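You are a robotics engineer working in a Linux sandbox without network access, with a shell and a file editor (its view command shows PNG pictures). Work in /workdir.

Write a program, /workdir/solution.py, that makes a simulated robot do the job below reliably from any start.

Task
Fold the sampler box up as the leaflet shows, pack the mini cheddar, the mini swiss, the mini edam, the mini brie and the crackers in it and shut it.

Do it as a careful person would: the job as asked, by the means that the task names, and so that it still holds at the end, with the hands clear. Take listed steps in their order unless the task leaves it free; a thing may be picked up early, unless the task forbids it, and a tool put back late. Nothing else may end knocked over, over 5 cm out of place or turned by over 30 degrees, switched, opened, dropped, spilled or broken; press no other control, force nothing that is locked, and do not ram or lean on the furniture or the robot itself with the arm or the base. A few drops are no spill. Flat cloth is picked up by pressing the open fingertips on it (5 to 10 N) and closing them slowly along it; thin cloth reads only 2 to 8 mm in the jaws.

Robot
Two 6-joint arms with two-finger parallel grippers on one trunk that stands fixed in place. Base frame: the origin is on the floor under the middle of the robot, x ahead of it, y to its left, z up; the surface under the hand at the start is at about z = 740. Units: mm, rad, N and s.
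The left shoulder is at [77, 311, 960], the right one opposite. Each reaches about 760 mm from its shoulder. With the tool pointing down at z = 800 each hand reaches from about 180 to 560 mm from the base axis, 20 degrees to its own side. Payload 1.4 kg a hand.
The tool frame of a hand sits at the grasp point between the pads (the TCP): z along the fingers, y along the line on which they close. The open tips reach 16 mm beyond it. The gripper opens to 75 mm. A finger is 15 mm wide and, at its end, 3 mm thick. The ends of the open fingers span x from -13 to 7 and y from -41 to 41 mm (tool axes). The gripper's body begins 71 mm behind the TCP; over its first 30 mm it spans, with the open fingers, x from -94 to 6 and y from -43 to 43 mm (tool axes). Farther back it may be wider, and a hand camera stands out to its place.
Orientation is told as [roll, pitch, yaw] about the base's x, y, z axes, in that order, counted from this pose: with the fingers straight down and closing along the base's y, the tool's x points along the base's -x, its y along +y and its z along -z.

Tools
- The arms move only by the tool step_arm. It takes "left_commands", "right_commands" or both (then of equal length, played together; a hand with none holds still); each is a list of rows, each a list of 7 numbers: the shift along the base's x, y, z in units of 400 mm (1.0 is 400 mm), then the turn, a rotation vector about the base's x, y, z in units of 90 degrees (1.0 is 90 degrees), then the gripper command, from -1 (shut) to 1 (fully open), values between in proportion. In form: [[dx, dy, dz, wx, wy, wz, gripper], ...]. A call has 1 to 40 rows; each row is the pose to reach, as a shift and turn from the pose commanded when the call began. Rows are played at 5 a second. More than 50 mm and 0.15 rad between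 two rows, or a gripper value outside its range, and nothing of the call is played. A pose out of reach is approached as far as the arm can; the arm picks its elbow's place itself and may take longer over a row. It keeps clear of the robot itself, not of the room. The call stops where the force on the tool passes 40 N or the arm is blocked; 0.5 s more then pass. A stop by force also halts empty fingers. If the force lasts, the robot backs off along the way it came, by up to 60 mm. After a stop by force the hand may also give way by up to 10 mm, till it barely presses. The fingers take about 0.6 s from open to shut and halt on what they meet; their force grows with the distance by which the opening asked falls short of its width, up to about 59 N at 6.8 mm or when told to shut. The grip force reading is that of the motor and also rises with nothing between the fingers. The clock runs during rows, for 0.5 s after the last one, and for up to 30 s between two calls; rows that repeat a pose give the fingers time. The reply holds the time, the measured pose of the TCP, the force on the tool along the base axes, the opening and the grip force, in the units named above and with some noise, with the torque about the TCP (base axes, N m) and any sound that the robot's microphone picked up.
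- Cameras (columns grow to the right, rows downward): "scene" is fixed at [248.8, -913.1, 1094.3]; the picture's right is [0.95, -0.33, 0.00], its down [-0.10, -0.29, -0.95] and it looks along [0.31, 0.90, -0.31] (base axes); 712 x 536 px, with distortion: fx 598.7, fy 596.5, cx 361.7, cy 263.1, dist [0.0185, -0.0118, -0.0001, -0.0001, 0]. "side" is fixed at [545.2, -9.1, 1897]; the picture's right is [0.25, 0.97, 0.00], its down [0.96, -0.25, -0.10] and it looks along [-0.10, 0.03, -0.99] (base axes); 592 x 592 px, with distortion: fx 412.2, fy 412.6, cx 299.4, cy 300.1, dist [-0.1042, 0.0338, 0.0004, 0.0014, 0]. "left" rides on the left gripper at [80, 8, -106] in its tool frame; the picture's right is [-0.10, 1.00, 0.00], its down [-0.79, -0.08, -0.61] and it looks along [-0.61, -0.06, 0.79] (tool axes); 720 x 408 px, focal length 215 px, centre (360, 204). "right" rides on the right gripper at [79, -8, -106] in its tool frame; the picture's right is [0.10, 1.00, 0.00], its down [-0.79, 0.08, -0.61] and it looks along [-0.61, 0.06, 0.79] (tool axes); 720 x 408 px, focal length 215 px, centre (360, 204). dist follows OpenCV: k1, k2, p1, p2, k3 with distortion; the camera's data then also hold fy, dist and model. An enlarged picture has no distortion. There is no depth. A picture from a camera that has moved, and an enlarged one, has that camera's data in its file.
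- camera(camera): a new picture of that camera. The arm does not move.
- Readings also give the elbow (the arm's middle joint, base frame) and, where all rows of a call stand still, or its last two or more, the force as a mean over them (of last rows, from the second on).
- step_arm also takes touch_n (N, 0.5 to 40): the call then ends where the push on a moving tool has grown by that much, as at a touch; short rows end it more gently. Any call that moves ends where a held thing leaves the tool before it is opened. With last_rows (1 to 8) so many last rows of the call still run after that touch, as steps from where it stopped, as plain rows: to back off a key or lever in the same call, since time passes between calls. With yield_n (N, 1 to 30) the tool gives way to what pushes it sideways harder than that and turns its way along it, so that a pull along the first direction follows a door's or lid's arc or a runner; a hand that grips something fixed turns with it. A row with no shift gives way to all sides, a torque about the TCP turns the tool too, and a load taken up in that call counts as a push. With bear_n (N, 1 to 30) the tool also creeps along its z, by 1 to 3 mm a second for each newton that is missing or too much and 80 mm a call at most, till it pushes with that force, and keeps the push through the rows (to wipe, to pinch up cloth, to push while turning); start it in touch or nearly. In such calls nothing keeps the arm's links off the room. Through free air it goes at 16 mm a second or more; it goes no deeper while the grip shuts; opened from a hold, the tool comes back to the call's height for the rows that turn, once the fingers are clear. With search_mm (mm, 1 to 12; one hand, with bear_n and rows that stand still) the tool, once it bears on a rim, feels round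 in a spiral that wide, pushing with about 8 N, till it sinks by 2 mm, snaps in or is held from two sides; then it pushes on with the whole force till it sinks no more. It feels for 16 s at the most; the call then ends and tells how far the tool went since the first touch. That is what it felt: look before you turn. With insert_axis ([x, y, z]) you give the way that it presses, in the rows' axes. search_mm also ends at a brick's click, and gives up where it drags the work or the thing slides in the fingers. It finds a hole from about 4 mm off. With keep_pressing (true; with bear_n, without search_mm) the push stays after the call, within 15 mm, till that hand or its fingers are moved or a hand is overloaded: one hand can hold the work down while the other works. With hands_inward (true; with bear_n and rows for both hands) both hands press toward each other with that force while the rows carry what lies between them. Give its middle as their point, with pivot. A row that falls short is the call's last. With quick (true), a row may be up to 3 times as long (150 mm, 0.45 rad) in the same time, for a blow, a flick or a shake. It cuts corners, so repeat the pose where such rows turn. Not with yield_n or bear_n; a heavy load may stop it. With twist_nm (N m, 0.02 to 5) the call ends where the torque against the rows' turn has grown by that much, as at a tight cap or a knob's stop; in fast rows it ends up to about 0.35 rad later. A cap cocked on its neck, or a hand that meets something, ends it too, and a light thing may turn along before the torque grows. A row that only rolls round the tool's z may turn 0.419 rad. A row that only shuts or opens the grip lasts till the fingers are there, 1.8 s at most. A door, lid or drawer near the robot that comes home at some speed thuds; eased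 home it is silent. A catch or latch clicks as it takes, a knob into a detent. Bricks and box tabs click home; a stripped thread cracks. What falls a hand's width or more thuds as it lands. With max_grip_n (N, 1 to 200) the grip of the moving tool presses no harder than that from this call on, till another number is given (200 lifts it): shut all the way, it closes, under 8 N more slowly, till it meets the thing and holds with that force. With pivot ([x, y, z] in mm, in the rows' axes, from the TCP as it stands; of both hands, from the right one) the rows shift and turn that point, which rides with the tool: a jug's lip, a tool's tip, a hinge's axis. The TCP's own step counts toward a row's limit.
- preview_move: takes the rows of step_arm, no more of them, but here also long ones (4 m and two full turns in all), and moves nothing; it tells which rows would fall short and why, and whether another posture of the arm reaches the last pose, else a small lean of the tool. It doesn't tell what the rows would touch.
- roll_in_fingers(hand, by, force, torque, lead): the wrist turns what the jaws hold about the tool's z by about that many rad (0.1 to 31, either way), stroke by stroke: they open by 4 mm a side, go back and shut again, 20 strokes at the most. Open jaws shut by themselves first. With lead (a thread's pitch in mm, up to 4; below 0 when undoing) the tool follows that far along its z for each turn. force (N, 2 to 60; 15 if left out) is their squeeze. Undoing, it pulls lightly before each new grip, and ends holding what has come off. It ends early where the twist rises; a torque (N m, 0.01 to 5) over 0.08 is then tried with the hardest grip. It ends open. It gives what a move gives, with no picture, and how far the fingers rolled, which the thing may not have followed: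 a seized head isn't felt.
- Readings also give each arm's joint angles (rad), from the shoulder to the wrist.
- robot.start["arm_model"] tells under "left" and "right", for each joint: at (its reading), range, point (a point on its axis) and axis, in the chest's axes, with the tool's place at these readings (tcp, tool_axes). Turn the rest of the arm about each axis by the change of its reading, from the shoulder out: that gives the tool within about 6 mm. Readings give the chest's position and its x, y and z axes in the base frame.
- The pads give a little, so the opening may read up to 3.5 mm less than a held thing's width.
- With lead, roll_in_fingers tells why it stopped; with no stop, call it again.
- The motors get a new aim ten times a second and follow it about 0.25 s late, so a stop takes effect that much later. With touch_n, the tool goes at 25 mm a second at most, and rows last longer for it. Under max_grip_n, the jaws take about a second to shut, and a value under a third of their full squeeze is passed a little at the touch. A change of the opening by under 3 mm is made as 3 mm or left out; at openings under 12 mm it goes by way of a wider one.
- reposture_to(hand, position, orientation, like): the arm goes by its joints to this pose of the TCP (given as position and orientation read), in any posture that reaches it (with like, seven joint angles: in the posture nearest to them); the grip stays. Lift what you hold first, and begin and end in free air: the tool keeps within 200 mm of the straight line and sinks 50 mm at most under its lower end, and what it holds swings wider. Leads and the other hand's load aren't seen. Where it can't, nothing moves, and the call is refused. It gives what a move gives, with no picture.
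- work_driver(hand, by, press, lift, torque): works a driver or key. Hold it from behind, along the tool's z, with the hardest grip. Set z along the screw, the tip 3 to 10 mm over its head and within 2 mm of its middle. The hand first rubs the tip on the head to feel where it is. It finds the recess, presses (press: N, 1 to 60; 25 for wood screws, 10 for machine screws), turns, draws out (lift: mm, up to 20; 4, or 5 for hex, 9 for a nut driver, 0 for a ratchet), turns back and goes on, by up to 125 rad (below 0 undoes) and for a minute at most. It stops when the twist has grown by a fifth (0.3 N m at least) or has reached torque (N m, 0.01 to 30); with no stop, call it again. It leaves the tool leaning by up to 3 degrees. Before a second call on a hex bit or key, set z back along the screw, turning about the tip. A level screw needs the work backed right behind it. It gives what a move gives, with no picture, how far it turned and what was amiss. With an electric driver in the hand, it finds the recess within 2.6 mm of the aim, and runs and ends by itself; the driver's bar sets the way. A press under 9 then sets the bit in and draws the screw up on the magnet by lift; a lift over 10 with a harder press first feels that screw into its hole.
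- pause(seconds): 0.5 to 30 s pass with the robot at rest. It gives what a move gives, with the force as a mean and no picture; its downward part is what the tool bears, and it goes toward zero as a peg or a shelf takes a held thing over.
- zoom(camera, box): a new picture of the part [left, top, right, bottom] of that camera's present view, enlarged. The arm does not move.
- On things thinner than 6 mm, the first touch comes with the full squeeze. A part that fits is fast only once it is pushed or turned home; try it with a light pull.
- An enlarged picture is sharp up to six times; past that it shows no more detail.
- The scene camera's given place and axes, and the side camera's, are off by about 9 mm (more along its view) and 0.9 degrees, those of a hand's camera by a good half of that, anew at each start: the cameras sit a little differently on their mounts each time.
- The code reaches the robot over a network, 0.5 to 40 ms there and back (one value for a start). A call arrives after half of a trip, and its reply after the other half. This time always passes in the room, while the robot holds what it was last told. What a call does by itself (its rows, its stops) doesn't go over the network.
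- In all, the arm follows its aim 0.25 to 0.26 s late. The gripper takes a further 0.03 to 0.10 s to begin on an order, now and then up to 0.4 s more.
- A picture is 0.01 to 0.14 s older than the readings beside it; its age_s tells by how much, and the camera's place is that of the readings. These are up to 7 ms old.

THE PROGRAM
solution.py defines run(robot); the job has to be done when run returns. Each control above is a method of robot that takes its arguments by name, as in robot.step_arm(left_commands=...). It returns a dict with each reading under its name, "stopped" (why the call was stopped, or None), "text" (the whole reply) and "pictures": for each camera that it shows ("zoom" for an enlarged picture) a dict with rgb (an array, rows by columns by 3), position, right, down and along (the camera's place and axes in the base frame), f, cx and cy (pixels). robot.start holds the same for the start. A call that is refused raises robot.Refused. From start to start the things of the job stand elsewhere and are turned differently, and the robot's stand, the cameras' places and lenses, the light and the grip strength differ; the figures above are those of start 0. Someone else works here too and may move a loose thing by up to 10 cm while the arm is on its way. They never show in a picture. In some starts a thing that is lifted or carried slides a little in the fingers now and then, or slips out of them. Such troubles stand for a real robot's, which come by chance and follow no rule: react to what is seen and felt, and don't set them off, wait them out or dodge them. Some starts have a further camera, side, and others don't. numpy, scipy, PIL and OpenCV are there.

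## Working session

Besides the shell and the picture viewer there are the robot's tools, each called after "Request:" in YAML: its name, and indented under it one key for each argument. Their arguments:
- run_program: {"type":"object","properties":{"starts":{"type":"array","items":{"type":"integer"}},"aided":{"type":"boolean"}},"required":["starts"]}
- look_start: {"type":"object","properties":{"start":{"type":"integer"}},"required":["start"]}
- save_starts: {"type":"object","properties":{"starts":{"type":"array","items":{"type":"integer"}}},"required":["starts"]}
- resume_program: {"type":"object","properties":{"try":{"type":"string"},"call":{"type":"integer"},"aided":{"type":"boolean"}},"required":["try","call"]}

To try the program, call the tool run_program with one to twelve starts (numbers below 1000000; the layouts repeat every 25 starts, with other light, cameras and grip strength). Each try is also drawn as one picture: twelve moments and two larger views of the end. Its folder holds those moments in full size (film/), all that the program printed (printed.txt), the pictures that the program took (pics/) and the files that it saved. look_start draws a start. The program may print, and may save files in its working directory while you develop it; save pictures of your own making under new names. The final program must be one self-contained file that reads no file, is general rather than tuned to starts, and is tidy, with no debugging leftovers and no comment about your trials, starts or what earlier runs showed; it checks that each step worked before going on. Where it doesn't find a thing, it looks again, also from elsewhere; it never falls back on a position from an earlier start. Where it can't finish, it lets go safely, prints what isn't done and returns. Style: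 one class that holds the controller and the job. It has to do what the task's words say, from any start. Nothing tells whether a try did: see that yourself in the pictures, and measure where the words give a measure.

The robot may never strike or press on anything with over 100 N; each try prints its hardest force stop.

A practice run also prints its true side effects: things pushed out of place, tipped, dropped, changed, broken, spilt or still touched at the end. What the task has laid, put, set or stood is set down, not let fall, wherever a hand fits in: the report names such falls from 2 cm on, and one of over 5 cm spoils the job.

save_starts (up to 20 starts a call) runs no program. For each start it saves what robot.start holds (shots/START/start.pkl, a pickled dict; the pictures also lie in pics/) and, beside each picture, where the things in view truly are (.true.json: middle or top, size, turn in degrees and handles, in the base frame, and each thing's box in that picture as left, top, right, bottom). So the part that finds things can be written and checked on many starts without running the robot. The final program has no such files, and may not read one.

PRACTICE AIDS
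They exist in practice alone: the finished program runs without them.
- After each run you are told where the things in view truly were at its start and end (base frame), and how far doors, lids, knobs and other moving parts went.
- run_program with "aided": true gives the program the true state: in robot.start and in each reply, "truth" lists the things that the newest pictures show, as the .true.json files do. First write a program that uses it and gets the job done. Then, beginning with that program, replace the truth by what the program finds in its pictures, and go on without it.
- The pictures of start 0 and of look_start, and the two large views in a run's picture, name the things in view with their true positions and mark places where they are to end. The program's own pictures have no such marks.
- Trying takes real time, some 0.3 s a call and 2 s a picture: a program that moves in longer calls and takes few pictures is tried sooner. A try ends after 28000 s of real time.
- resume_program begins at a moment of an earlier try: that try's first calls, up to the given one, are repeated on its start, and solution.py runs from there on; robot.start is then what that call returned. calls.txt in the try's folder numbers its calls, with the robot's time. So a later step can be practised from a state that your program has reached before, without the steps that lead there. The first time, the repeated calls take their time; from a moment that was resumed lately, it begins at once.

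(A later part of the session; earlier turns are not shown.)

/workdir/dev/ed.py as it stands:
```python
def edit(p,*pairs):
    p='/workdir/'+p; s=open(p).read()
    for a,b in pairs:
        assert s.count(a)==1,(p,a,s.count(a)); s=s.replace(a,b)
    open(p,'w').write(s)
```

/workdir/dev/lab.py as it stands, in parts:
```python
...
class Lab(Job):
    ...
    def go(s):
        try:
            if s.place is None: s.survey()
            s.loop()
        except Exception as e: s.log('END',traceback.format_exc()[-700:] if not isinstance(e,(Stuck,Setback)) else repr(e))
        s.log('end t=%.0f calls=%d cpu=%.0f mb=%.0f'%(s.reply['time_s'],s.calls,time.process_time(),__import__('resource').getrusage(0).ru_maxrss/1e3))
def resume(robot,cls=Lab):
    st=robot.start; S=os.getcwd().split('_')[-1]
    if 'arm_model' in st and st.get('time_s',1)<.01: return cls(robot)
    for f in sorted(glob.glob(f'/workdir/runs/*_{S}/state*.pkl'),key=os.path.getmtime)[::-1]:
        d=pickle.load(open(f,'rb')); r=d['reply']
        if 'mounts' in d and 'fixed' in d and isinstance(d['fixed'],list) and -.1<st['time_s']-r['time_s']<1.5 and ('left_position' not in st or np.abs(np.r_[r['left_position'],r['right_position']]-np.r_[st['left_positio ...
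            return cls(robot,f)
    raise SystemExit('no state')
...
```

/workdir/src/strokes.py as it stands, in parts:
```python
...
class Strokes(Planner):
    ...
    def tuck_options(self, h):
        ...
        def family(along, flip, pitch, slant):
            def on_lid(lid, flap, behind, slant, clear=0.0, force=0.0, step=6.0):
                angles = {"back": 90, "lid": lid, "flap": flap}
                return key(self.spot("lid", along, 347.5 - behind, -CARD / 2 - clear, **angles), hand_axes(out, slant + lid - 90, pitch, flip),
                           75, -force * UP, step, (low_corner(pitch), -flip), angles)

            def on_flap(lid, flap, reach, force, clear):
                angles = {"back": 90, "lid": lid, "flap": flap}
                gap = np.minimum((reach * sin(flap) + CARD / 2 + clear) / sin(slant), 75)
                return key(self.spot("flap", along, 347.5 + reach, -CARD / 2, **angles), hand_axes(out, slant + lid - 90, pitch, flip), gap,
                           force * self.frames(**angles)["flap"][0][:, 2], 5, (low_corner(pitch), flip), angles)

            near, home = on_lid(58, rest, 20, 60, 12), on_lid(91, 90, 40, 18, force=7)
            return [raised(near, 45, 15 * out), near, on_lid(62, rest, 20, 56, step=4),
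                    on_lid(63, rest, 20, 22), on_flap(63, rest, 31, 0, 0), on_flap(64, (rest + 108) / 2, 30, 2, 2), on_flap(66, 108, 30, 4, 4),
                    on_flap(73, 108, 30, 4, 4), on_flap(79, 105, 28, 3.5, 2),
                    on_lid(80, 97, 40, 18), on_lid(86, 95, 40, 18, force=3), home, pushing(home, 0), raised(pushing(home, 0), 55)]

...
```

View /workdir/dev/m.png

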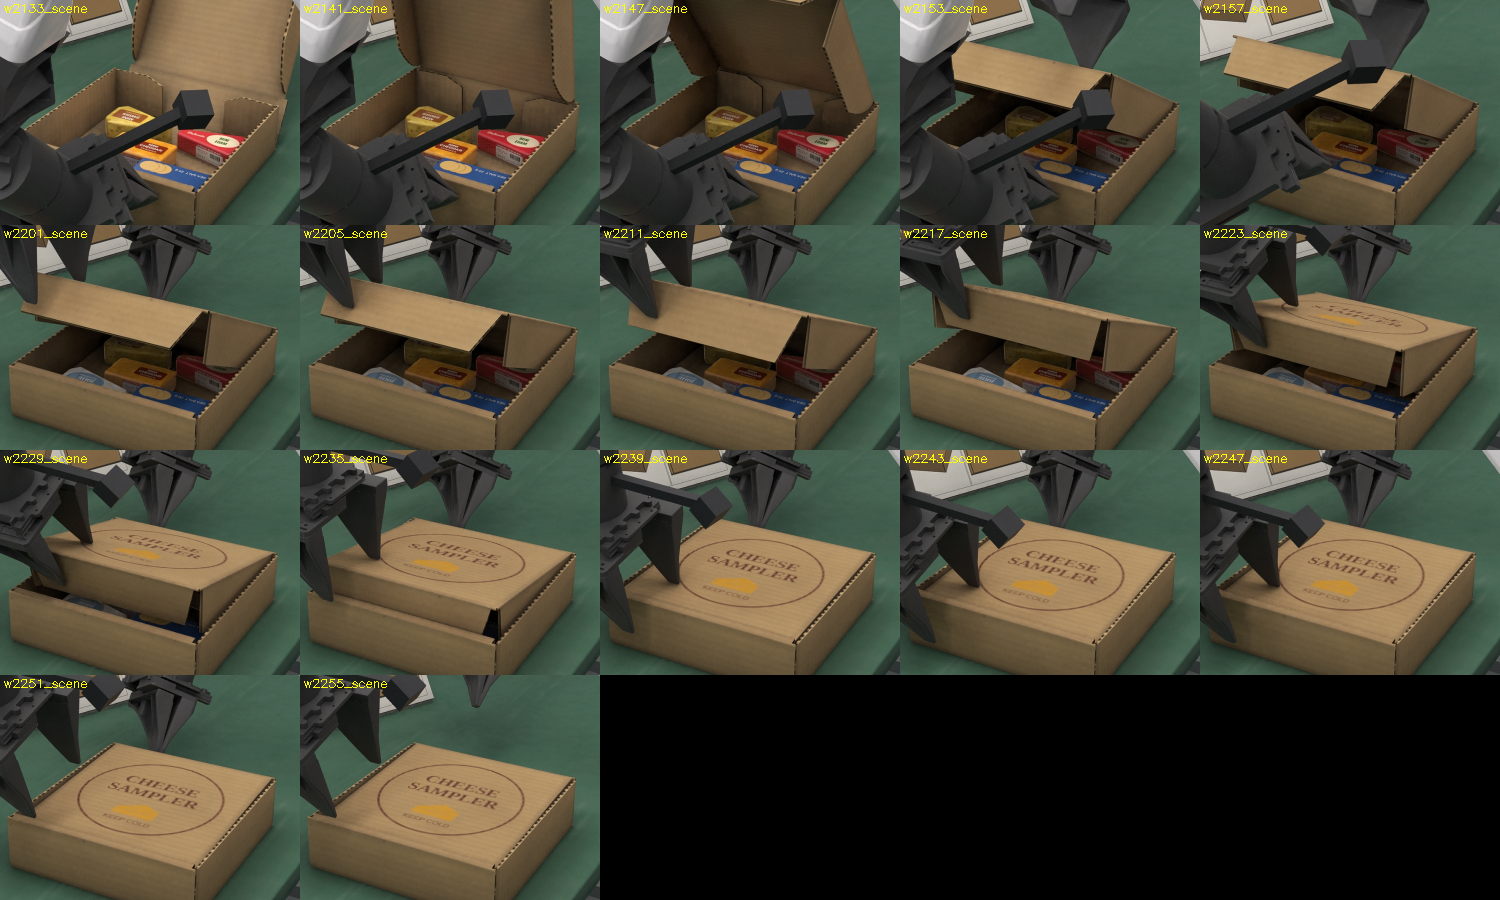

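```bash
cd /workdir && python - <<'E'
import sys; sys.path.insert(0,'/workdir/dev')
from ed import edit
edit('src/strokes.py',("on_flap(66, 108, 30, 4, 4)","on_flap(66, 108, 30, 3.2, 4)"),("on_flap(73, 108, 30, 4, 4), on_flap(79, 105, 28, 3.5, 2)","on_flap(73, 108, 30, 3.2, 4), on_flap(79, 105, 28, 3, 2)"))
E
cat > solution.py <<'E'
import sys; sys.path.insert(0,'/workdir/dev')
from lab import *
def run(robot):
    c=resume(robot); c.go()
E
```

```text
(no output)
```

Request:
run_program:
  starts: [0,1,2,11,4,6,7,8,10,12]
  aided: true

```text
start 0: the program ran to its end; ended at 3444 s after 3841 calls; force stops 0; side effects: none; picture: runs/095_start0/film.png
truly, at the start (base frame, mm): sampler box middle [439.0, -1.0, 741.0], turned 148.0 degrees; mini cheddar middle [345.0, 285.0, 751.0], turned -123.0 degrees; sampler box inside top [438.0, -2.0, 743.0], turned 148.0 degrees; mini swiss middle [327.0, -412.0, 751.0], turned -27.0 degrees; mini edam middle [714.0, 122.0, 751.0], turned -161.0 degrees; mini brie middle [580.0, 319.0, 751.0], turned -156.0 degrees; crackers middle [579.0, -403.0, 751.0], turned -84.0 degrees; sampler box back wall middle [372.0, -110.0, 741.0], turned to -0.0 degrees (shut 90.0, open 0.0); sampler box lid middle [308.0, -215.0, 741.0], turned to 0.0 degrees (shut 90.0, open 0.0); sampler box right lid wing middle [210.0, -159.0, 741.0], turned to 0.0 degrees (shut 90.0, open 0.0); sampler box right back ear middle [268.0, -45.0, 741.0], turned to 0.0 degrees (shut 90.0, open 0.0); sampler box left lid wing middle [402.0, -277.0, 741.0], turned to 0.0 degrees (shut 90.0, open 0.0); sampler box lid flap middle [246.0, -316.0, 741.0], turned to 0.0 degrees (shut 90.0, open 0.0); sampler box left back ear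 middle [477.0, -174.0, 741.0], turned to 0.0 degrees (shut 90.0, open 0.0); sampler box right side middle [334.0, 64.0, 741.0], turned to 0.0 degrees (shut 90.0, open 0.0); sampler box left side middle [544.0, -65.0, 741.0], turned to 0.0 degrees (shut 90.0, open 0.0)
truly, at the end (base frame, mm): sampler box middle [383.0, 16.0, 741.0], turned -180.0 degrees; mini cheddar middle [395.0, 412.0, 751.0], turned 106.0 degrees; sampler box inside top [383.0, 14.0, 743.0], turned -180.0 degrees; mini swiss middle [375.0, -457.0, 751.0], turned -116.0 degrees; mini edam middle [714.0, 122.0, 751.0], turned -161.0 degrees; mini brie middle [524.0, 445.0, 751.0], turned -73.0 degrees; crackers middle [578.0, -402.0, 751.0], turned -83.0 degrees; sampler box lid flap middle [384.0, -303.0, 883.0], turned to 56.2 degrees (shut 90.0, open 0.0); sampler box right lid wing middle [291.0, -210.0, 835.0], turned to 88.4 degrees (shut 90.0, open 0.0); sampler box lid middle [384.0, -217.0, 815.0], turned to -1.7 degrees (shut 90.0, open 0.0); sampler box left lid wing middle [475.0, -210.0, 835.0], turned to 92.1 degrees (shut 90.0, open 0.0); sampler box right back ear middle [316.0, -84.0, 769.0], turned to 87.7 degrees (shut 90.0, open 0.0); sampler box back wall middle [384.0, -109.0, 755.0], turned to 30.3 degrees (shut 90.0, open 0.0); sampler box wall top middle [383.0, 114.0, 795.0], turned to 81.0 degrees (shut 90.0, open 0.0); sampler box front wall middle [383.0, 117.0, 768.0], turned to 89.5 degrees (shut 90.0, open 0.0); sampler box inner wall middle [383.0, 110.0, 769.0], turned to 98.1 degrees (shut 90.0, open 0.0)
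truly, parts that move: sampler box back wall turns from 90 (shut) to 0 (open) degrees: -0 at the start, -0.4 to 32.1 on the way, 30.3 at the end; sampler box lid turns from 90 (shut) to 0 (open) degrees: 0 at the start, -1.9 to 14.2 on the way, -1.7 at the end; sampler box right lid wing turns from 90 (shut) to 0 (open) degrees: 0 at the start, 0 to 172 on the way, 88.4 at the end; sampler box right back ear turns from 90 (shut) to 0 (open) degrees: 0 at the start, -76.5 to 172 on the way, 87.7 at the end; sampler box left lid wing turns from 90 (shut) to 0 (open) degrees: 0 at the start, 0 to 172 on the way, 92.1 at the end; sampler box lid flap turns from 90 (shut) to 0 (open) degrees: 0 at the start, 0 to 104.7 on the way, 56.2 at the end; sampler box left back ear turns from 90 (shut) to 0 (open) degrees: 0 at the start, -75.3 to 172 on the way, 88.4 at the end; sampler box right side turns from 90 (shut) to 0 (open) degrees: 0 at the start, 0 to 160.8 on the way, 88.9 at the end
ved
Setback: the crackers has moved
Setback: the crackers has moved
Setback: the crackers has moved
Setback: the crackers has moved
Setback: the crackers has moved
Setback: the crackers has moved
Setback: the crackers has moved
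Setback: the crackers has moved
Setback: the crackers has moved
Setback: the crackers has moved
Setback: the crackers has moved
Setback: the crackers has moved
Setback: the crackers has moved
Setback: the crackers has moved
Setback: the crackers has moved
Setback: the crackers has moved
Setback: the crackers has moved
Setback: the crackers has moved
Setback: the crackers has moved
Setback: the crackers has moved
Setback: the crackers has moved
Setback: the crackers has moved
Setback: the crackers has moved
Setback: the crackers has moved
Setback: the crackers has moved
Setback: the crackers has moved
Setback: the crackers has moved
Setback: the crackers has moved
Setback: the crackers has moved
Setback: the crackers has moved
Setback: the crackers has moved
Setback: the crackers has moved
Setback: the crackers has moved
Setback: the crackers has moved
Setback: the crackers has moved
Setback: the crackers has moved
Setback: the crackers has moved
Setback: the crackers has moved
Setback: the crackers has moved
Setback: the crackers has moved
Setback: the crackers has moved
Setback: the crackers has moved
Setback: the crackers has moved
Setback: the crackers has moved
Setback: the crackers has moved
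Setback: the crackers has moved
Setback: the crackers has moved
Setback: the crackers has moved
Setback: the crackers has moved
Setback: the crackers has moved
Setback: the crackers has moved
Setback: the crackers has moved
Setback: the crackers has moved
Setback: the crackers has moved
Setback: the crackers has moved
Setback: the crackers has moved
Setback: the crackers has moved
Setback: the crackers has moved
Setback: the crackers has moved
Setback: the crackers has moved
Setback: the crackers has moved
Setback: the crackers has moved
Setback: the crackers has moved
Setback: the crackers has moved
Setback: the crackers has moved
Setback: the crackers has moved
Setback: the crackers has moved
Setback: the crackers has moved
Setback: the crackers has moved
Setback: the crackers has moved
Setback: the crackers has moved
Setback: the crackers has moved
Setback: the crackers has moved
Setback: the crackers has moved
Setback: the crackers has moved
Setback: the crackers has moved
Setback: the crackers has moved
Setback: the crackers has moved

start 1: the program ran to its end; ended at 1910 s after 2405 calls; force stops 0; side effects: none; picture: runs/095_start1/film.png
truly, at the start (base frame, mm): sampler box middle [494.0, 104.0, 741.0], turned 171.0 degrees; mini cheddar middle [467.0, 421.0, 751.0], turned -42.0 degrees; sampler box inside top [494.0, 102.0, 743.0], turned 171.0 degrees; mini swiss middle [376.0, -403.0, 751.0], turned -103.0 degrees; mini edam middle [569.0, 448.0, 751.0], turned -120.0 degrees; mini brie middle [684.0, 353.0, 751.0], turned -113.0 degrees; crackers middle [493.0, -392.0, 751.0], turned 117.0 degrees; sampler box right side middle [372.0, 123.0, 741.0], turned to 0.0 degrees (shut 90.0, open 0.0); sampler box right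 front ear middle [392.0, 249.0, 741.0], turned to -0.0 degrees (shut 90.0, open 0.0); sampler box lid flap middle [436.0, -261.0, 741.0], turned to 0.0 degrees (shut 90.0, open 0.0); sampler box right back ear middle [352.0, -3.0, 741.0], turned to 0.0 degrees (shut 90.0, open 0.0); sampler box front wall middle [514.0, 231.0, 741.0], turned to -0.0 degrees (shut 90.0, open 0.0); sampler box wall top middle [518.0, 260.0, 741.0], turned to -0.0 degrees (shut 90.0, open 0.0); sampler box inner wall middle [523.0, 289.0, 741.0], turned to 0.0 degrees (shut 90.0, open 0.0); sampler box back wall middle [474.0, -23.0, 741.0], turned to -0.0 degrees (shut 90.0, open 0.0); sampler box lid middle [455.0, -144.0, 741.0], turned to 0.0 degrees (shut 90.0, open 0.0)
truly, at the end (base frame, mm): sampler box middle [422.0, 17.0, 741.0], turned 169.0 degrees; mini cheddar middle [430.0, 15.0, 754.0], turned -12.0 degrees; sampler box inside top [422.0, 15.0, 743.0], turned 169.0 degrees; mini swiss middle [453.0, -42.0, 754.0], turned -11.0 degrees; mini edam middle [387.0, 70.0, 754.0], turned 164.0 degrees; mini brie middle [470.0, 55.0, 754.0], turned -10.0 degrees; crackers middle [371.0, -26.0, 754.0], turned 170.0 degrees; sampler box right front ear middle [374.0, 126.0, 768.0], turned to 89.6 degrees (shut 90.0, open 0.0); sampler box wall top middle [440.0, 113.0, 795.0], turned to 81.1 degrees (shut 90.0, open 0.0); sampler box front wall middle [441.0, 117.0, 768.0], turned to 89.5 degrees (shut 90.0, open 0.0); sampler box inner wall middle [439.0, 110.0, 769.0], turned to 98.1 degrees (shut 90.0, open 0.0); sampler box lid flap middle [439.0, 106.0, 766.0], turned to 86.4 degrees (shut 90.0, open 0.0); sampler box right back ear middle [338.0, -68.0, 768.0], turned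 to 89.5 degrees (shut 90.0, open 0.0); sampler box back wall middle [403.0, -84.0, 768.0], turned to 88.4 degrees (shut 90.0, open 0.0); sampler box right side middle [327.0, 34.0, 768.0], turned to 89.5 degrees (shut 90.0, open 0.0); sampler box right lid wing middle [332.0, 30.0, 770.0], turned to 93.6 degrees (shut 90.0, open 0.0)
truly, parts that move: sampler box right side turns from 90 (shut) to 0 (open) degrees: 0 at the start, 0 to 159.8 on the way, 89.5 at the end; sampler box right front ear turns from 90 (shut) to 0 (open) degrees: -0 at the start, -74.3 to 172 on the way, 89.6 at the end; sampler box lid flap turns from 90 (shut) to 0 (open) degrees: 0 at the start, 0 to 115.5 on the way, 86.4 at the end; sampler box right back ear turns from 90 (shut) to 0 (open) degrees: 0 at the start, -74.3 to 172 on the way, 89.5 at the end; sampler box front wall turns from 90 (shut) to 0 (open) degrees: -0 at the start, -0.3 to 90.6 on the way, 89.5 at the end; sampler box wall top turns from 90 (shut) to 0 (open) degrees: -0 at the start, -2 to 101.3 on the way, 81.1 at the end; sampler box inner wall turns from 90 (shut) to 0 (open) degrees: 0 at the start, -0.2 to 110.3 on the way, 98.1 at the end; sampler box back wall turns from 90 (shut) to 0 (open) degrees: -0 at the start, -0.1 to 90.5 on the way, 88.4 at the end

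start 2: the program ran to its end; ended at 2107 s after 2715 calls; force stops 0; side effects: none; picture: runs/095_start2/film.png
truly, at the start (base frame, mm): sampler box middle [425.0, 175.0, 741.0], turned 171.0 degrees; mini cheddar middle [343.0, 463.0, 751.0], turned -178.0 degrees; sampler box inside top [425.0, 174.0, 743.0], turned 171.0 degrees; mini swiss middle [614.0, -177.0, 751.0], turned -42.0 degrees; mini edam middle [471.0, 564.0, 751.0], turned -122.0 degrees; mini brie middle [695.0, 445.0, 751.0], turned -143.0 degrees; crackers middle [382.0, -305.0, 751.0], turned 34.0 degrees; sampler box right side middle [303.0, 195.0, 741.0], turned to 0.0 degrees (shut 90.0, open 0.0); sampler box right front ear middle [324.0, 321.0, 741.0], turned to -0.0 degrees (shut 90.0, open 0.0); sampler box front wall middle [446.0, 302.0, 741.0], turned to -0.0 degrees (shut 90.0, open 0.0); sampler box wall top middle [450.0, 331.0, 741.0], turned to -0.0 degrees (shut 90.0, open 0.0); sampler box inner wall middle [455.0, 360.0, 741.0], turned to -0.0 degrees (shut 90.0, open 0.0); sampler box right back ear middle [283.0, 69.0, 741.0], turned to 0.0 degrees (shut 90.0, open 0.0); sampler box lid flap middle [365.0, -190.0, 741.0], turned to 0.0 degrees (shut 90.0, open 0.0); sampler box back wall middle [404.0, 49.0, 741.0], turned to -0.0 degrees (shut 90.0, open 0.0); sampler box left front ear middle [567.0, 281.0, 741.0], turned to -0.0 degrees (shut 90.0, open 0.0)
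truly, at the end (base frame, mm): sampler box middle [524.0, -213.0, 741.0], turned -123.0 degrees; mini cheddar middle [498.0, -187.0, 754.0], turned -96.0 degrees; mini swiss middle [486.0, -131.0, 754.0], turned 43.0 degrees; mini edam middle [537.0, -156.0, 754.0], turned 70.0 degrees; mini brie middle [489.0, -243.0, 754.0], turned -160.0 degrees; crackers middle [439.0, -212.0, 754.0], turned 57.0 degrees; sampler box right lid wing middle [476.0, -292.0, 788.0], turned to 88.6 degrees (shut 90.0, open 0.0); sampler box right side middle [472.0, -293.0, 768.0], turned to 90.7 degrees (shut 90.0, open 0.0); sampler box lid flap middle [442.0, -159.0, 804.0], turned to 64.5 degrees (shut 90.0, open 0.0); sampler box wall top middle [442.0, -159.0, 795.0], turned to 82.0 degrees (shut 90.0, open 0.0); sampler box lid middle [532.0, -218.0, 809.0], turned to 84.6 degrees (shut 90.0, open 0.0); sampler box inner wall middle [445.0, -161.0, 769.0], turned to 97.2 degrees (shut 90.0, open 0.0); sampler box front wall middle [439.0, -157.0, 768.0], turned to 89.5 degrees (shut 90.0, open 0.0); sampler box right back ear middle [570.0, -323.0, 768.0], turned to 89.5 degrees (shut 90.0, open 0.0); sampler box back wall middle [611.0, -269.0, 768.0], turned to 87.0 degrees (shut 90.0, open 0.0)
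truly, parts that move: sampler box right side turns from 90 (shut) to 0 (open) degrees: 0 at the start, 0 to 160.2 on the way, 90.7 at the end; sampler box right front ear turns from 90 (shut) to 0 (open) degrees: -0 at the start, -75.6 to 172 on the way, 89.6 at the end; sampler box front wall turns from 90 (shut) to 0 (open) degrees: -0 at the start, -0.1 to 90.5 on the way, 89.5 at the end; sampler box wall top turns from 90 (shut) to 0 (open) degrees: -0 at the start, -0.2 to 105.9 on the way, 82 at the end; sampler box inner wall turns from 90 (shut) to 0 (open) degrees: -0 at the start, -0.1 to 110.6 on the way, 97.2 at the end; sampler box right back ear turns from 90 (shut) to 0 (open) degrees: 0 at the start, -75.6 to 172 on the way, 89.5 at the end; sampler box lid flap turns from 90 (shut) to 0 (open) degrees: 0 at the start, 0 to 128.2 on the way, 64.5 at the end; sampler box back wall turns from 90 (shut) to 0 (open) degrees: -0 at the start, -0.4 to 90.5 on the way, 87 at the end
Setback: the crackers has moved
Setback: stopped in row 19 (left hand): the held thing left the tool; the commanded pose is now the measured one
Setback: the brie has moved
Setback: the brie has moved
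Setback: stopped in row 4 (left hand): the held thing left the tool; the commanded pose is now the measured one
Setback: stopped in row 4 (right hand): the arm was blocked (hand on something outside); the commanded pose is now the measured one

start 11: the program ran to its end; ended at 1702 s after 2262 calls; force stops 0; side effects: none; picture: runs/095_start11/film.png
truly, at the start (base frame, mm): sampler box middle [418.0, 6.0, 741.0], turned -168.0 degrees; mini cheddar middle [612.0, 175.0, 751.0], turned -37.0 degrees; sampler box inside top [418.0, 4.0, 743.0], turned -168.0 degrees; mini swiss middle [495.0, -439.0, 751.0], turned -144.0 degrees; mini edam middle [639.0, 376.0, 751.0], turned 49.0 degrees; mini brie middle [384.0, 341.0, 751.0], turned 163.0 degrees; crackers middle [702.0, -331.0, 751.0], turned 104.0 degrees; sampler box right front ear middle [270.0, 104.0, 741.0], turned to -0.0 degrees (shut 90.0, open 0.0); sampler box wall top middle [384.0, 160.0, 741.0], turned to -0.0 degrees (shut 90.0, open 0.0); sampler box front wall middle [390.0, 131.0, 741.0], turned to -0.0 degrees (shut 90.0, open 0.0); sampler box inner wall middle [378.0, 189.0, 741.0], turned to 0.0 degrees (shut 90.0, open 0.0); sampler box right side middle [298.0, -21.0, 741.0], turned to 0.0 degrees (shut 90.0, open 0.0); sampler box left front ear middle [511.0, 157.0, 741.0], turned to -0.0 degrees (shut 90.0, open 0.0); sampler box left side middle [538.0, 32.0, 741.0], turned to 0.0 degrees (shut 90.0, open 0.0); sampler box right lid wing middle [362.0, -268.0, 741.0], turned to 0.0 degrees (shut 90.0, open 0.0); sampler box right back ear middle [325.0, -145.0, 741.0], turned to 0.0 degrees (shut 90.0, open 0.0)
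truly, at the end (base frame, mm): sampler box middle [404.0, 22.0, 741.0], turned 180.0 degrees; mini cheddar middle [612.0, 175.0, 751.0], turned -37.0 degrees; sampler box inside top [404.0, 20.0, 743.0], turned 180.0 degrees; mini swiss middle [495.0, -439.0, 751.0], turned -144.0 degrees; mini edam middle [639.0, 376.0, 751.0], turned 49.0 degrees; mini brie middle [397.0, 458.0, 751.0], turned -66.0 degrees; crackers middle [704.0, -331.0, 751.0], turned 104.0 degrees; sampler box lid flap middle [401.0, -298.0, 879.0], turned to 57.8 degrees (shut 90.0, open 0.0); sampler box right lid wing middle [311.0, -204.0, 833.0], turned to 94.0 degrees (shut 90.0, open 0.0); sampler box lid middle [402.0, -211.0, 812.0], turned to -1.6 degrees (shut 90.0, open 0.0); sampler box left lid wing middle [492.0, -206.0, 833.0], turned to 96.2 degrees (shut 90.0, open 0.0); sampler box wall top middle [404.0, 120.0, 795.0], turned to 80.0 degrees (shut 90.0, open 0.0); sampler box right front ear middle [337.0, 121.0, 769.0], turned to 89.6 degrees (shut 90.0, open 0.0); sampler box front wall middle [404.0, 124.0, 768.0], turned to 89.5 degrees (shut 90.0, open 0.0); sampler box inner wall middle [404.0, 117.0, 770.0], turned to 99.1 degrees (shut 90.0, open 0.0); sampler box right back ear middle [335.0, -76.0, 769.0], turned to 90.0 degrees (shut 90.0, open 0.0)
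truly, parts that move: sampler box right front ear turns from 90 (shut) to 0 (open) degrees: -0 at the start, -55.9 to 172 on the way, 89.6 at the end; sampler box wall top turns from 90 (shut) to 0 (open) degrees: -0 at the start, -0 to 96.3 on the way, 80 at the end; sampler box front wall turns from 90 (shut) to 0 (open) degrees: -0 at the start, -0.7 to 92.1 on the way, 89.5 at the end; sampler box inner wall turns from 90 (shut) to 0 (open) degrees: 0 at the start, -0.1 to 109.9 on the way, 99.1 at the end; sampler box right side turns from 90 (shut) to 0 (open) degrees: 0 at the start, 0 to 154.1 on the way, 88.7 at the end; sampler box left front ear turns from 90 (shut) to 0 (open) degrees: -0 at the start, -55.7 to 167 on the way, 89.6 at the end; sampler box left side turns from 90 (shut) to 0 (open) degrees: 0 at the start, 0 to 155.1 on the way, 88.7 at the end; sampler box right lid wing turns from 90 (shut) to 0 (open) degrees: 0 at the start, 0 to 172 on the way, 94 at the end
Setback: the hand is held off its way
Setback: the hand is held off its way

start 4: the program ran to its end; ended at 3543 s after 4621 calls; force stops 2, the hardest at 46 N; side effects: mini crackers broken; picture: runs/095_start4/film.png
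truly, at the start (base frame, mm): sampler box middle [392.0, 36.0, 741.0], turned 165.0 degrees; mini cheddar middle [291.0, 276.0, 751.0], turned 15.0 degrees; sampler box inside top [392.0, 35.0, 743.0], turned 165.0 degrees; mini swiss middle [380.0, -432.0, 751.0], turned 154.0 degrees; mini edam middle [574.0, 333.0, 751.0], turned -131.0 degrees; mini brie middle [375.0, 422.0, 751.0], turned -151.0 degrees; crackers middle [361.0, -566.0, 751.0], turned 76.0 degrees; sampler box right front ear middle [306.0, 191.0, 741.0], turned to -0.0 degrees (shut 90.0, open 0.0); sampler box right side middle [273.0, 68.0, 741.0], turned to 0.0 degrees (shut 90.0, open 0.0); sampler box back wall middle [359.0, -88.0, 741.0], turned to -0.0 degrees (shut 90.0, open 0.0); sampler box lid middle [328.0, -207.0, 741.0], turned to 0.0 degrees (shut 90.0, open 0.0); sampler box right back ear middle [240.0, -56.0, 741.0], turned to 0.0 degrees (shut 90.0, open 0.0); sampler box right lid wing middle [218.0, -181.0, 741.0], turned to 0.0 degrees (shut 90.0, open 0.0); sampler box front wall middle [425.0, 160.0, 741.0], turned to -0.0 degrees (shut 90.0, open 0.0); sampler box wall top middle [432.0, 189.0, 741.0], turned to -0.0 degrees (shut 90.0, open 0.0); sampler box inner wall middle [440.0, 218.0, 741.0], turned to -0.0 degrees (shut 90.0, open 0.0)
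truly, at the end (base frame, mm): sampler box middle [399.0, 25.0, 741.0], turned -179.0 degrees; mini cheddar middle [420.0, 392.0, 760.0], turned 95.0 degrees; sampler box inside top [399.0, 23.0, 743.0], turned -179.0 degrees; mini swiss middle [358.0, 72.0, 754.0], turned -176.0 degrees; mini edam middle [438.0, -25.0, 754.0], turned 0.0 degrees; mini brie middle [439.0, 73.0, 754.0], turned -1.0 degrees; crackers middle [356.0, -27.0, 754.0], turned -179.0 degrees; sampler box lid flap middle [403.0, -294.0, 884.0], turned to 55.4 degrees (shut 90.0, open 0.0); sampler box right lid wing middle [311.0, -202.0, 835.0], turned to 92.8 degrees (shut 90.0, open 0.0); sampler box lid middle [402.0, -207.0, 815.0], turned to -1.2 degrees (shut 90.0, open 0.0); sampler box left lid wing middle [494.0, -199.0, 835.0], turned to 90.5 degrees (shut 90.0, open 0.0); sampler box wall top middle [398.0, 123.0, 795.0], turned to 79.4 degrees (shut 90.0, open 0.0); sampler box right front ear middle [330.0, 122.0, 769.0], turned to 89.6 degrees (shut 90.0, open 0.0); sampler box front wall middle [398.0, 126.0, 768.0], turned to 89.6 degrees (shut 90.0, open 0.0); sampler box inner wall middle [398.0, 119.0, 770.0], turned to 99.7 degrees (shut 90.0, open 0.0); sampler box right back ear middle [332.0, -77.0, 769.0], turned to 86.0 degrees (shut 90.0, open 0.0)
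truly, parts that move: sampler box right front ear turns from 90 (shut) to 0 (open) degrees: -0 at the start, -49.6 to 172 on the way, 89.6 at the end; sampler box right side turns from 90 (shut) to 0 (open) degrees: 0 at the start, 0 to 153.7 on the way, 88.7 at the end; sampler box back wall turns from 90 (shut) to 0 (open) degrees: -0 at the start, -0.3 to 31.4 on the way, 30.1 at the end; sampler box lid turns from 90 (shut) to 0 (open) degrees: 0 at the start, -1.4 to 13.6 on the way, -1.2 at the end; sampler box right back ear turns from 90 (shut) to 0 (open) degrees: 0 at the start, -54.1 to 166.8 on the way, 86 at the end; sampler box right lid wing turns from 90 (shut) to 0 (open) degrees: 0 at the start, 0 to 172 on the way, 92.8 at the end; sampler box front wall turns from 90 (shut) to 0 (open) degrees: -0 at the start, -0.1 to 92.6 on the way, 89.6 at the end; sampler box wall top turns from 90 (shut) to 0 (open) degrees: -0 at the start, -0.4 to 103.4 on the way, 79.4 at the end
e cheddar has moved
Setback: the cheddar has moved
Setback: the cheddar has moved
Setback: the cheddar has moved
Setback: the cheddar has moved
Setback: the cheddar has moved
Setback: the cheddar has moved
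Setback: the cheddar has moved
Setback: the cheddar has moved
Setback: the cheddar has moved
Setback: the cheddar has moved
Setback: the cheddar has moved
Setback: the cheddar has moved
Setback: the cheddar has moved
Setback: the cheddar has moved
Setback: the cheddar has moved
Setback: the cheddar has moved
Setback: the cheddar has moved
Setback: the cheddar has moved
Setback: the cheddar has moved
Setback: the cheddar has moved
Setback: the cheddar has moved
Setback: the cheddar has moved
Setback: the cheddar has moved
Setback: the cheddar has moved
Setback: the cheddar has moved
Setback: the cheddar has moved
Setback: the cheddar has moved
Setback: the cheddar has moved
Setback: the cheddar has moved
Setback: the cheddar has moved
Setback: the cheddar has moved
Setback: the cheddar has moved
Setback: the cheddar has moved
Setback: the cheddar has moved
Setback: the cheddar has moved
Setback: the cheddar has moved
Setback: the cheddar has moved
Setback: the cheddar has moved
Setback: the cheddar has moved
Setback: the cheddar has moved
Setback: the cheddar has moved
Setback: the cheddar has moved
Setback: the cheddar has moved
Setback: the cheddar has moved
Setback: the cheddar has moved
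Setback: the cheddar has moved
Setback: the cheddar has moved
Setback: the cheddar has moved
Setback: the cheddar has moved
Setback: the cheddar has moved
Setback: the cheddar has moved
Setback: the cheddar has moved
Setback: the cheddar has moved
Setback: the cheddar has moved
Setback: the cheddar has moved
Setback: the cheddar has moved
Setback: the cheddar has moved
Setback: the cheddar has moved
Setback: the cheddar has moved
Setback: the cheddar has moved
Setback: the cheddar has moved
Setback: the cheddar has moved
Setback: the cheddar has moved
Setback: the cheddar has moved
Setback: the cheddar has moved
Setback: the cheddar has moved
Setback: the cheddar has moved
Setback: the cheddar has moved
Setback: the cheddar has moved
Setback: the cheddar has moved
Setback: the cheddar has moved
Setback: the cheddar has moved
Setback: the cheddar has moved
Setback: the cheddar has moved
Setback: the cheddar has moved
Setback: the cheddar has moved
Setback: the cheddar has moved
Setback: the cheddar has moved
Setback: the cheddar has moved
Setback: the cheddar has moved

start 6: the program ran to its end; ended at 2047 s after 2657 calls; force stops 1, the hardest at 44 N; side effects: none; picture: runs/095_start6/film.png
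truly, at the start (base frame, mm): sampler box middle [442.0, 147.0, 741.0], turned 154.0 degrees; mini cheddar middle [364.0, 462.0, 751.0], turned 111.0 degrees; sampler box inside top [441.0, 145.0, 743.0], turned 154.0 degrees; mini swiss middle [462.0, -409.0, 751.0], turned -56.0 degrees; mini edam middle [636.0, 353.0, 751.0], turned -84.0 degrees; mini brie middle [582.0, 525.0, 751.0], turned 88.0 degrees; crackers middle [637.0, -453.0, 751.0], turned -138.0 degrees; sampler box right front ear middle [386.0, 315.0, 741.0], turned to -0.0 degrees (shut 90.0, open 0.0); sampler box right side middle [331.0, 200.0, 741.0], turned to 0.0 degrees (shut 90.0, open 0.0); sampler box right lid wing middle [230.0, -34.0, 741.0], turned to 0.0 degrees (shut 90.0, open 0.0); sampler box lid middle [334.0, -80.0, 741.0], turned to 0.0 degrees (shut 90.0, open 0.0); sampler box right back ear middle [276.0, 85.0, 741.0], turned to 0.0 degrees (shut 90.0, open 0.0); sampler box front wall middle [498.0, 262.0, 741.0], turned to -0.0 degrees (shut 90.0, open 0.0); sampler box back wall middle [387.0, 31.0, 741.0], turned to -0.0 degrees (shut 90.0, open 0.0); sampler box wall top middle [511.0, 289.0, 741.0], turned to -0.0 degrees (shut 90.0, open 0.0); sampler box inner wall middle [523.0, 316.0, 741.0], turned to -0.0 degrees (shut 90.0, open 0.0)
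truly, at the end (base frame, mm): sampler box middle [416.0, 85.0, 741.0], turned -175.0 degrees; mini cheddar middle [423.0, 133.0, 754.0], turned 167.0 degrees; mini swiss middle [461.0, 163.0, 754.0], turned -8.0 degrees; mini brie middle [360.0, 155.0, 754.0], turned -160.0 degrees; crackers middle [373.0, 80.0, 754.0], turned -179.0 degrees; sampler box lid flap middle [405.0, 196.0, 802.0], turned to 7.9 degrees (shut 90.0, open 0.0); sampler box wall top middle [407.0, 183.0, 795.0], turned to 82.8 degrees (shut 90.0, open 0.0); sampler box front wall middle [406.0, 186.0, 768.0], turned to 89.5 degrees (shut 90.0, open 0.0); sampler box inner wall middle [407.0, 179.0, 769.0], turned to 96.4 degrees (shut 90.0, open 0.0); sampler box right lid wing middle [324.0, 74.0, 778.0], turned to 88.4 degrees (shut 90.0, open 0.0); sampler box lid middle [416.0, 78.0, 799.0], turned to 89.0 degrees (shut 90.0, open 0.0); sampler box right side middle [320.0, 76.0, 768.0], turned to 91.0 degrees (shut 90.0, open 0.0); sampler box left lid wing middle [508.0, 91.0, 778.0], turned to 89.5 degrees (shut 90.0, open 0.0); sampler box left side middle [511.0, 94.0, 768.0], turned to 91.2 degrees (shut 90.0, open 0.0)
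truly, parts that move: sampler box right front ear turns from 90 (shut) to 0 (open) degrees: -0 at the start, -46.2 to 172 on the way, 89.6 at the end; sampler box right side turns from 90 (shut) to 0 (open) degrees: 0 at the start, 0 to 152.5 on the way, 91 at the end; sampler box right lid wing turns from 90 (shut) to 0 (open) degrees: 0 at the start, 0 to 172 on the way, 88.4 at the end; sampler box lid turns from 90 (shut) to 0 (open) degrees: 0 at the start, -1.9 to 93.1 on the way, 89 at the end; sampler box right back ear turns from 90 (shut) to 0 (open) degrees: 0 at the start, -46.2 to 171.1 on the way, 89.5 at the end; sampler box front wall turns from 90 (shut) to 0 (open) degrees: -0 at the start, -0.1 to 92.8 on the way, 89.5 at the end; sampler box back wall turns from 90 (shut) to 0 (open) degrees: -0 at the start, -0.3 to 91.3 on the way, 88.2 at the end; sampler box wall top turns from 90 (shut) to 0 (open) degrees: -0 at the start, -0.3 to 101.4 on the way, 82.8 at the end
Setback: the swiss has moved
Setback: the hand is held off its way
Setback: the brie has moved
Setback: stopped in row 4 (right hand): the arm was blocked (hand on something outside); the commanded pose is now the measured one
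Setback: stopped in row 16 (right hand): the force on the tool passed its limit at 44 N (the readings are from after the stop); the commanded pose is now the measured one

start 7: the program ran to its end; ended at 1851 s after 2383 calls; force stops 0; side effects: mini crackers broken; mini brie was dropped, not set down; mini brie was let fall 8 cm into its place; picture: runs/095_start7/film.png
truly, at the start (base frame, mm): sampler box middle [474.0, 11.0, 741.0], turned 174.0 degrees; mini cheddar middle [610.0, 429.0, 751.0], turned -100.0 degrees; sampler box inside top [474.0, 9.0, 743.0], turned 174.0 degrees; mini swiss middle [479.0, -457.0, 751.0], turned 2.0 degrees; mini edam middle [393.0, 354.0, 751.0], turned 70.0 degrees; mini brie middle [656.0, 258.0, 751.0], turned -13.0 degrees; crackers middle [312.0, -428.0, 751.0], turned -160.0 degrees; sampler box right back ear middle [338.0, -103.0, 741.0], turned to 0.0 degrees (shut 90.0, open 0.0); sampler box right side middle [352.0, 24.0, 741.0], turned to 0.0 degrees (shut 90.0, open 0.0); sampler box right lid wing middle [334.0, -230.0, 741.0], turned to 0.0 degrees (shut 90.0, open 0.0); sampler box back wall middle [460.0, -117.0, 741.0], turned to -0.0 degrees (shut 90.0, open 0.0); sampler box right front ear middle [365.0, 151.0, 741.0], turned to -0.0 degrees (shut 90.0, open 0.0); sampler box lid middle [447.0, -239.0, 741.0], turned to 0.0 degrees (shut 90.0, open 0.0); sampler box front wall middle [488.0, 138.0, 741.0], turned to -0.0 degrees (shut 90.0, open 0.0); sampler box left back ear middle [583.0, -129.0, 741.0], turned to 0.0 degrees (shut 90.0, open 0.0); sampler box lid flap middle [434.0, -357.0, 741.0], turned to 0.0 degrees (shut 90.0, open 0.0)
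truly, at the end (base frame, mm): sampler box middle [396.0, 20.0, 741.0], turned -180.0 degrees; mini cheddar middle [346.0, 67.0, 754.0], turned -180.0 degrees; sampler box inside top [396.0, 19.0, 743.0], turned -180.0 degrees; mini swiss middle [433.0, 69.0, 754.0], turned -1.0 degrees; mini edam middle [436.0, -34.0, 754.0], turned 3.0 degrees; mini brie middle [577.0, 112.0, 756.0], turned -35.0 degrees; crackers middle [352.0, -33.0, 754.0], turned -180.0 degrees; sampler box lid flap middle [398.0, -299.0, 883.0], turned to 53.7 degrees (shut 90.0, open 0.0); sampler box right lid wing middle [307.0, -206.0, 834.0], turned to 93.7 degrees (shut 90.0, open 0.0); sampler box lid middle [397.0, -212.0, 814.0], turned to -1.2 degrees (shut 90.0, open 0.0); sampler box left lid wing middle [487.0, -205.0, 834.0], turned to 96.6 degrees (shut 90.0, open 0.0); sampler box wall top middle [396.0, 119.0, 795.0], turned to 80.1 degrees (shut 90.0, open 0.0); sampler box right front ear middle [328.0, 118.0, 769.0], turned to 89.6 degrees (shut 90.0, open 0.0); sampler box front wall middle [396.0, 122.0, 768.0], turned to 89.5 degrees (shut 90.0, open 0.0); sampler box inner wall middle [396.0, 115.0, 770.0], turned to 99.0 degrees (shut 90.0, open 0.0); sampler box right back ear middle [329.0, -81.0, 769.0], turned to 84.9 degrees (shut 90.0, open 0.0)
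truly, parts that move: sampler box right back ear turns from 90 (shut) to 0 (open) degrees: 0 at the start, -72.8 to 164.1 on the way, 84.9 at the end; sampler box right side turns from 90 (shut) to 0 (open) degrees: 0 at the start, 0 to 159.5 on the way, 88.7 at the end; sampler box right lid wing turns from 90 (shut) to 0 (open) degrees: 0 at the start, 0 to 172 on the way, 93.7 at the end; sampler box back wall turns from 90 (shut) to 0 (open) degrees: -0 at the start, -0.2 to 30 on the way, 29.9 at the end; sampler box right front ear turns from 90 (shut) to 0 (open) degrees: -0 at the start, -72.8 to 172 on the way, 89.6 at the end; sampler box lid turns from 90 (shut) to 0 (open) degrees: 0 at the start, -1.6 to 7 on the way, -1.2 at the end; sampler box front wall turns from 90 (shut) to 0 (open) degrees: -0 at the start, -0.1 to 90.8 on the way, 89.5 at the end; sampler box left back ear turns from 90 (shut) to 0 (open) degrees: 0 at the start, -52.3 to 164.7 on the way, 85.1 at the end
Setback: stopped in row 24 (left hand): the held thing left the tool; the commanded pose is now the measured one
Setback: the hand is held off its way
Setback: the edam has moved
Setback: the swiss has moved
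Setback: the swiss has moved
Setback: the swiss has moved
Setback: the swiss has moved
Setback: stopped in row 16 (left hand): the held thing left the tool; the commanded pose is now the measured one
Setback: stopped in row 8 (left hand): the held thing left the tool; the commanded pose is now the measured one
Setback: no way to find all the goods
Setback: no way to find all the goods

start 8: the program ran to its end; ended at 3426 s after 3995 calls; force stops 0; side effects: mini swiss was dropped, not set down; mini swiss was let fall 17 cm into its place; picture: runs/095_start8/film.png
truly, at the start (base frame, mm): sampler box middle [376.0, 71.0, 741.0], turned 155.0 degrees; mini cheddar middle [320.0, 360.0, 751.0], turned 96.0 degrees; sampler box inside top [375.0, 70.0, 743.0], turned 155.0 degrees; mini swiss middle [484.0, -437.0, 751.0], turned 38.0 degrees; mini edam middle [554.0, 335.0, 751.0], turned -91.0 degrees; mini brie middle [475.0, 460.0, 751.0], turned 157.0 degrees; crackers middle [380.0, -440.0, 751.0], turned -18.0 degrees; sampler box right front ear middle [317.0, 238.0, 741.0], turned to -0.0 degrees (shut 90.0, open 0.0); sampler box front wall middle [429.0, 188.0, 741.0], turned to -0.0 degrees (shut 90.0, open 0.0); sampler box wall top middle [442.0, 215.0, 741.0], turned to -0.0 degrees (shut 90.0, open 0.0); sampler box right side middle [264.0, 123.0, 741.0], turned to 0.0 degrees (shut 90.0, open 0.0); sampler box inner wall middle [454.0, 242.0, 741.0], turned to -0.0 degrees (shut 90.0, open 0.0); sampler box left front ear middle [541.0, 136.0, 741.0], turned to -0.0 degrees (shut 90.0, open 0.0); sampler box lid flap middle [222.0, -265.0, 741.0], turned to 0.0 degrees (shut 90.0, open 0.0); sampler box right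 back ear middle [211.0, 6.0, 741.0], turned to 0.0 degrees (shut 90.0, open 0.0); sampler box left side middle [488.0, 20.0, 741.0], turned to 0.0 degrees (shut 90.0, open 0.0)
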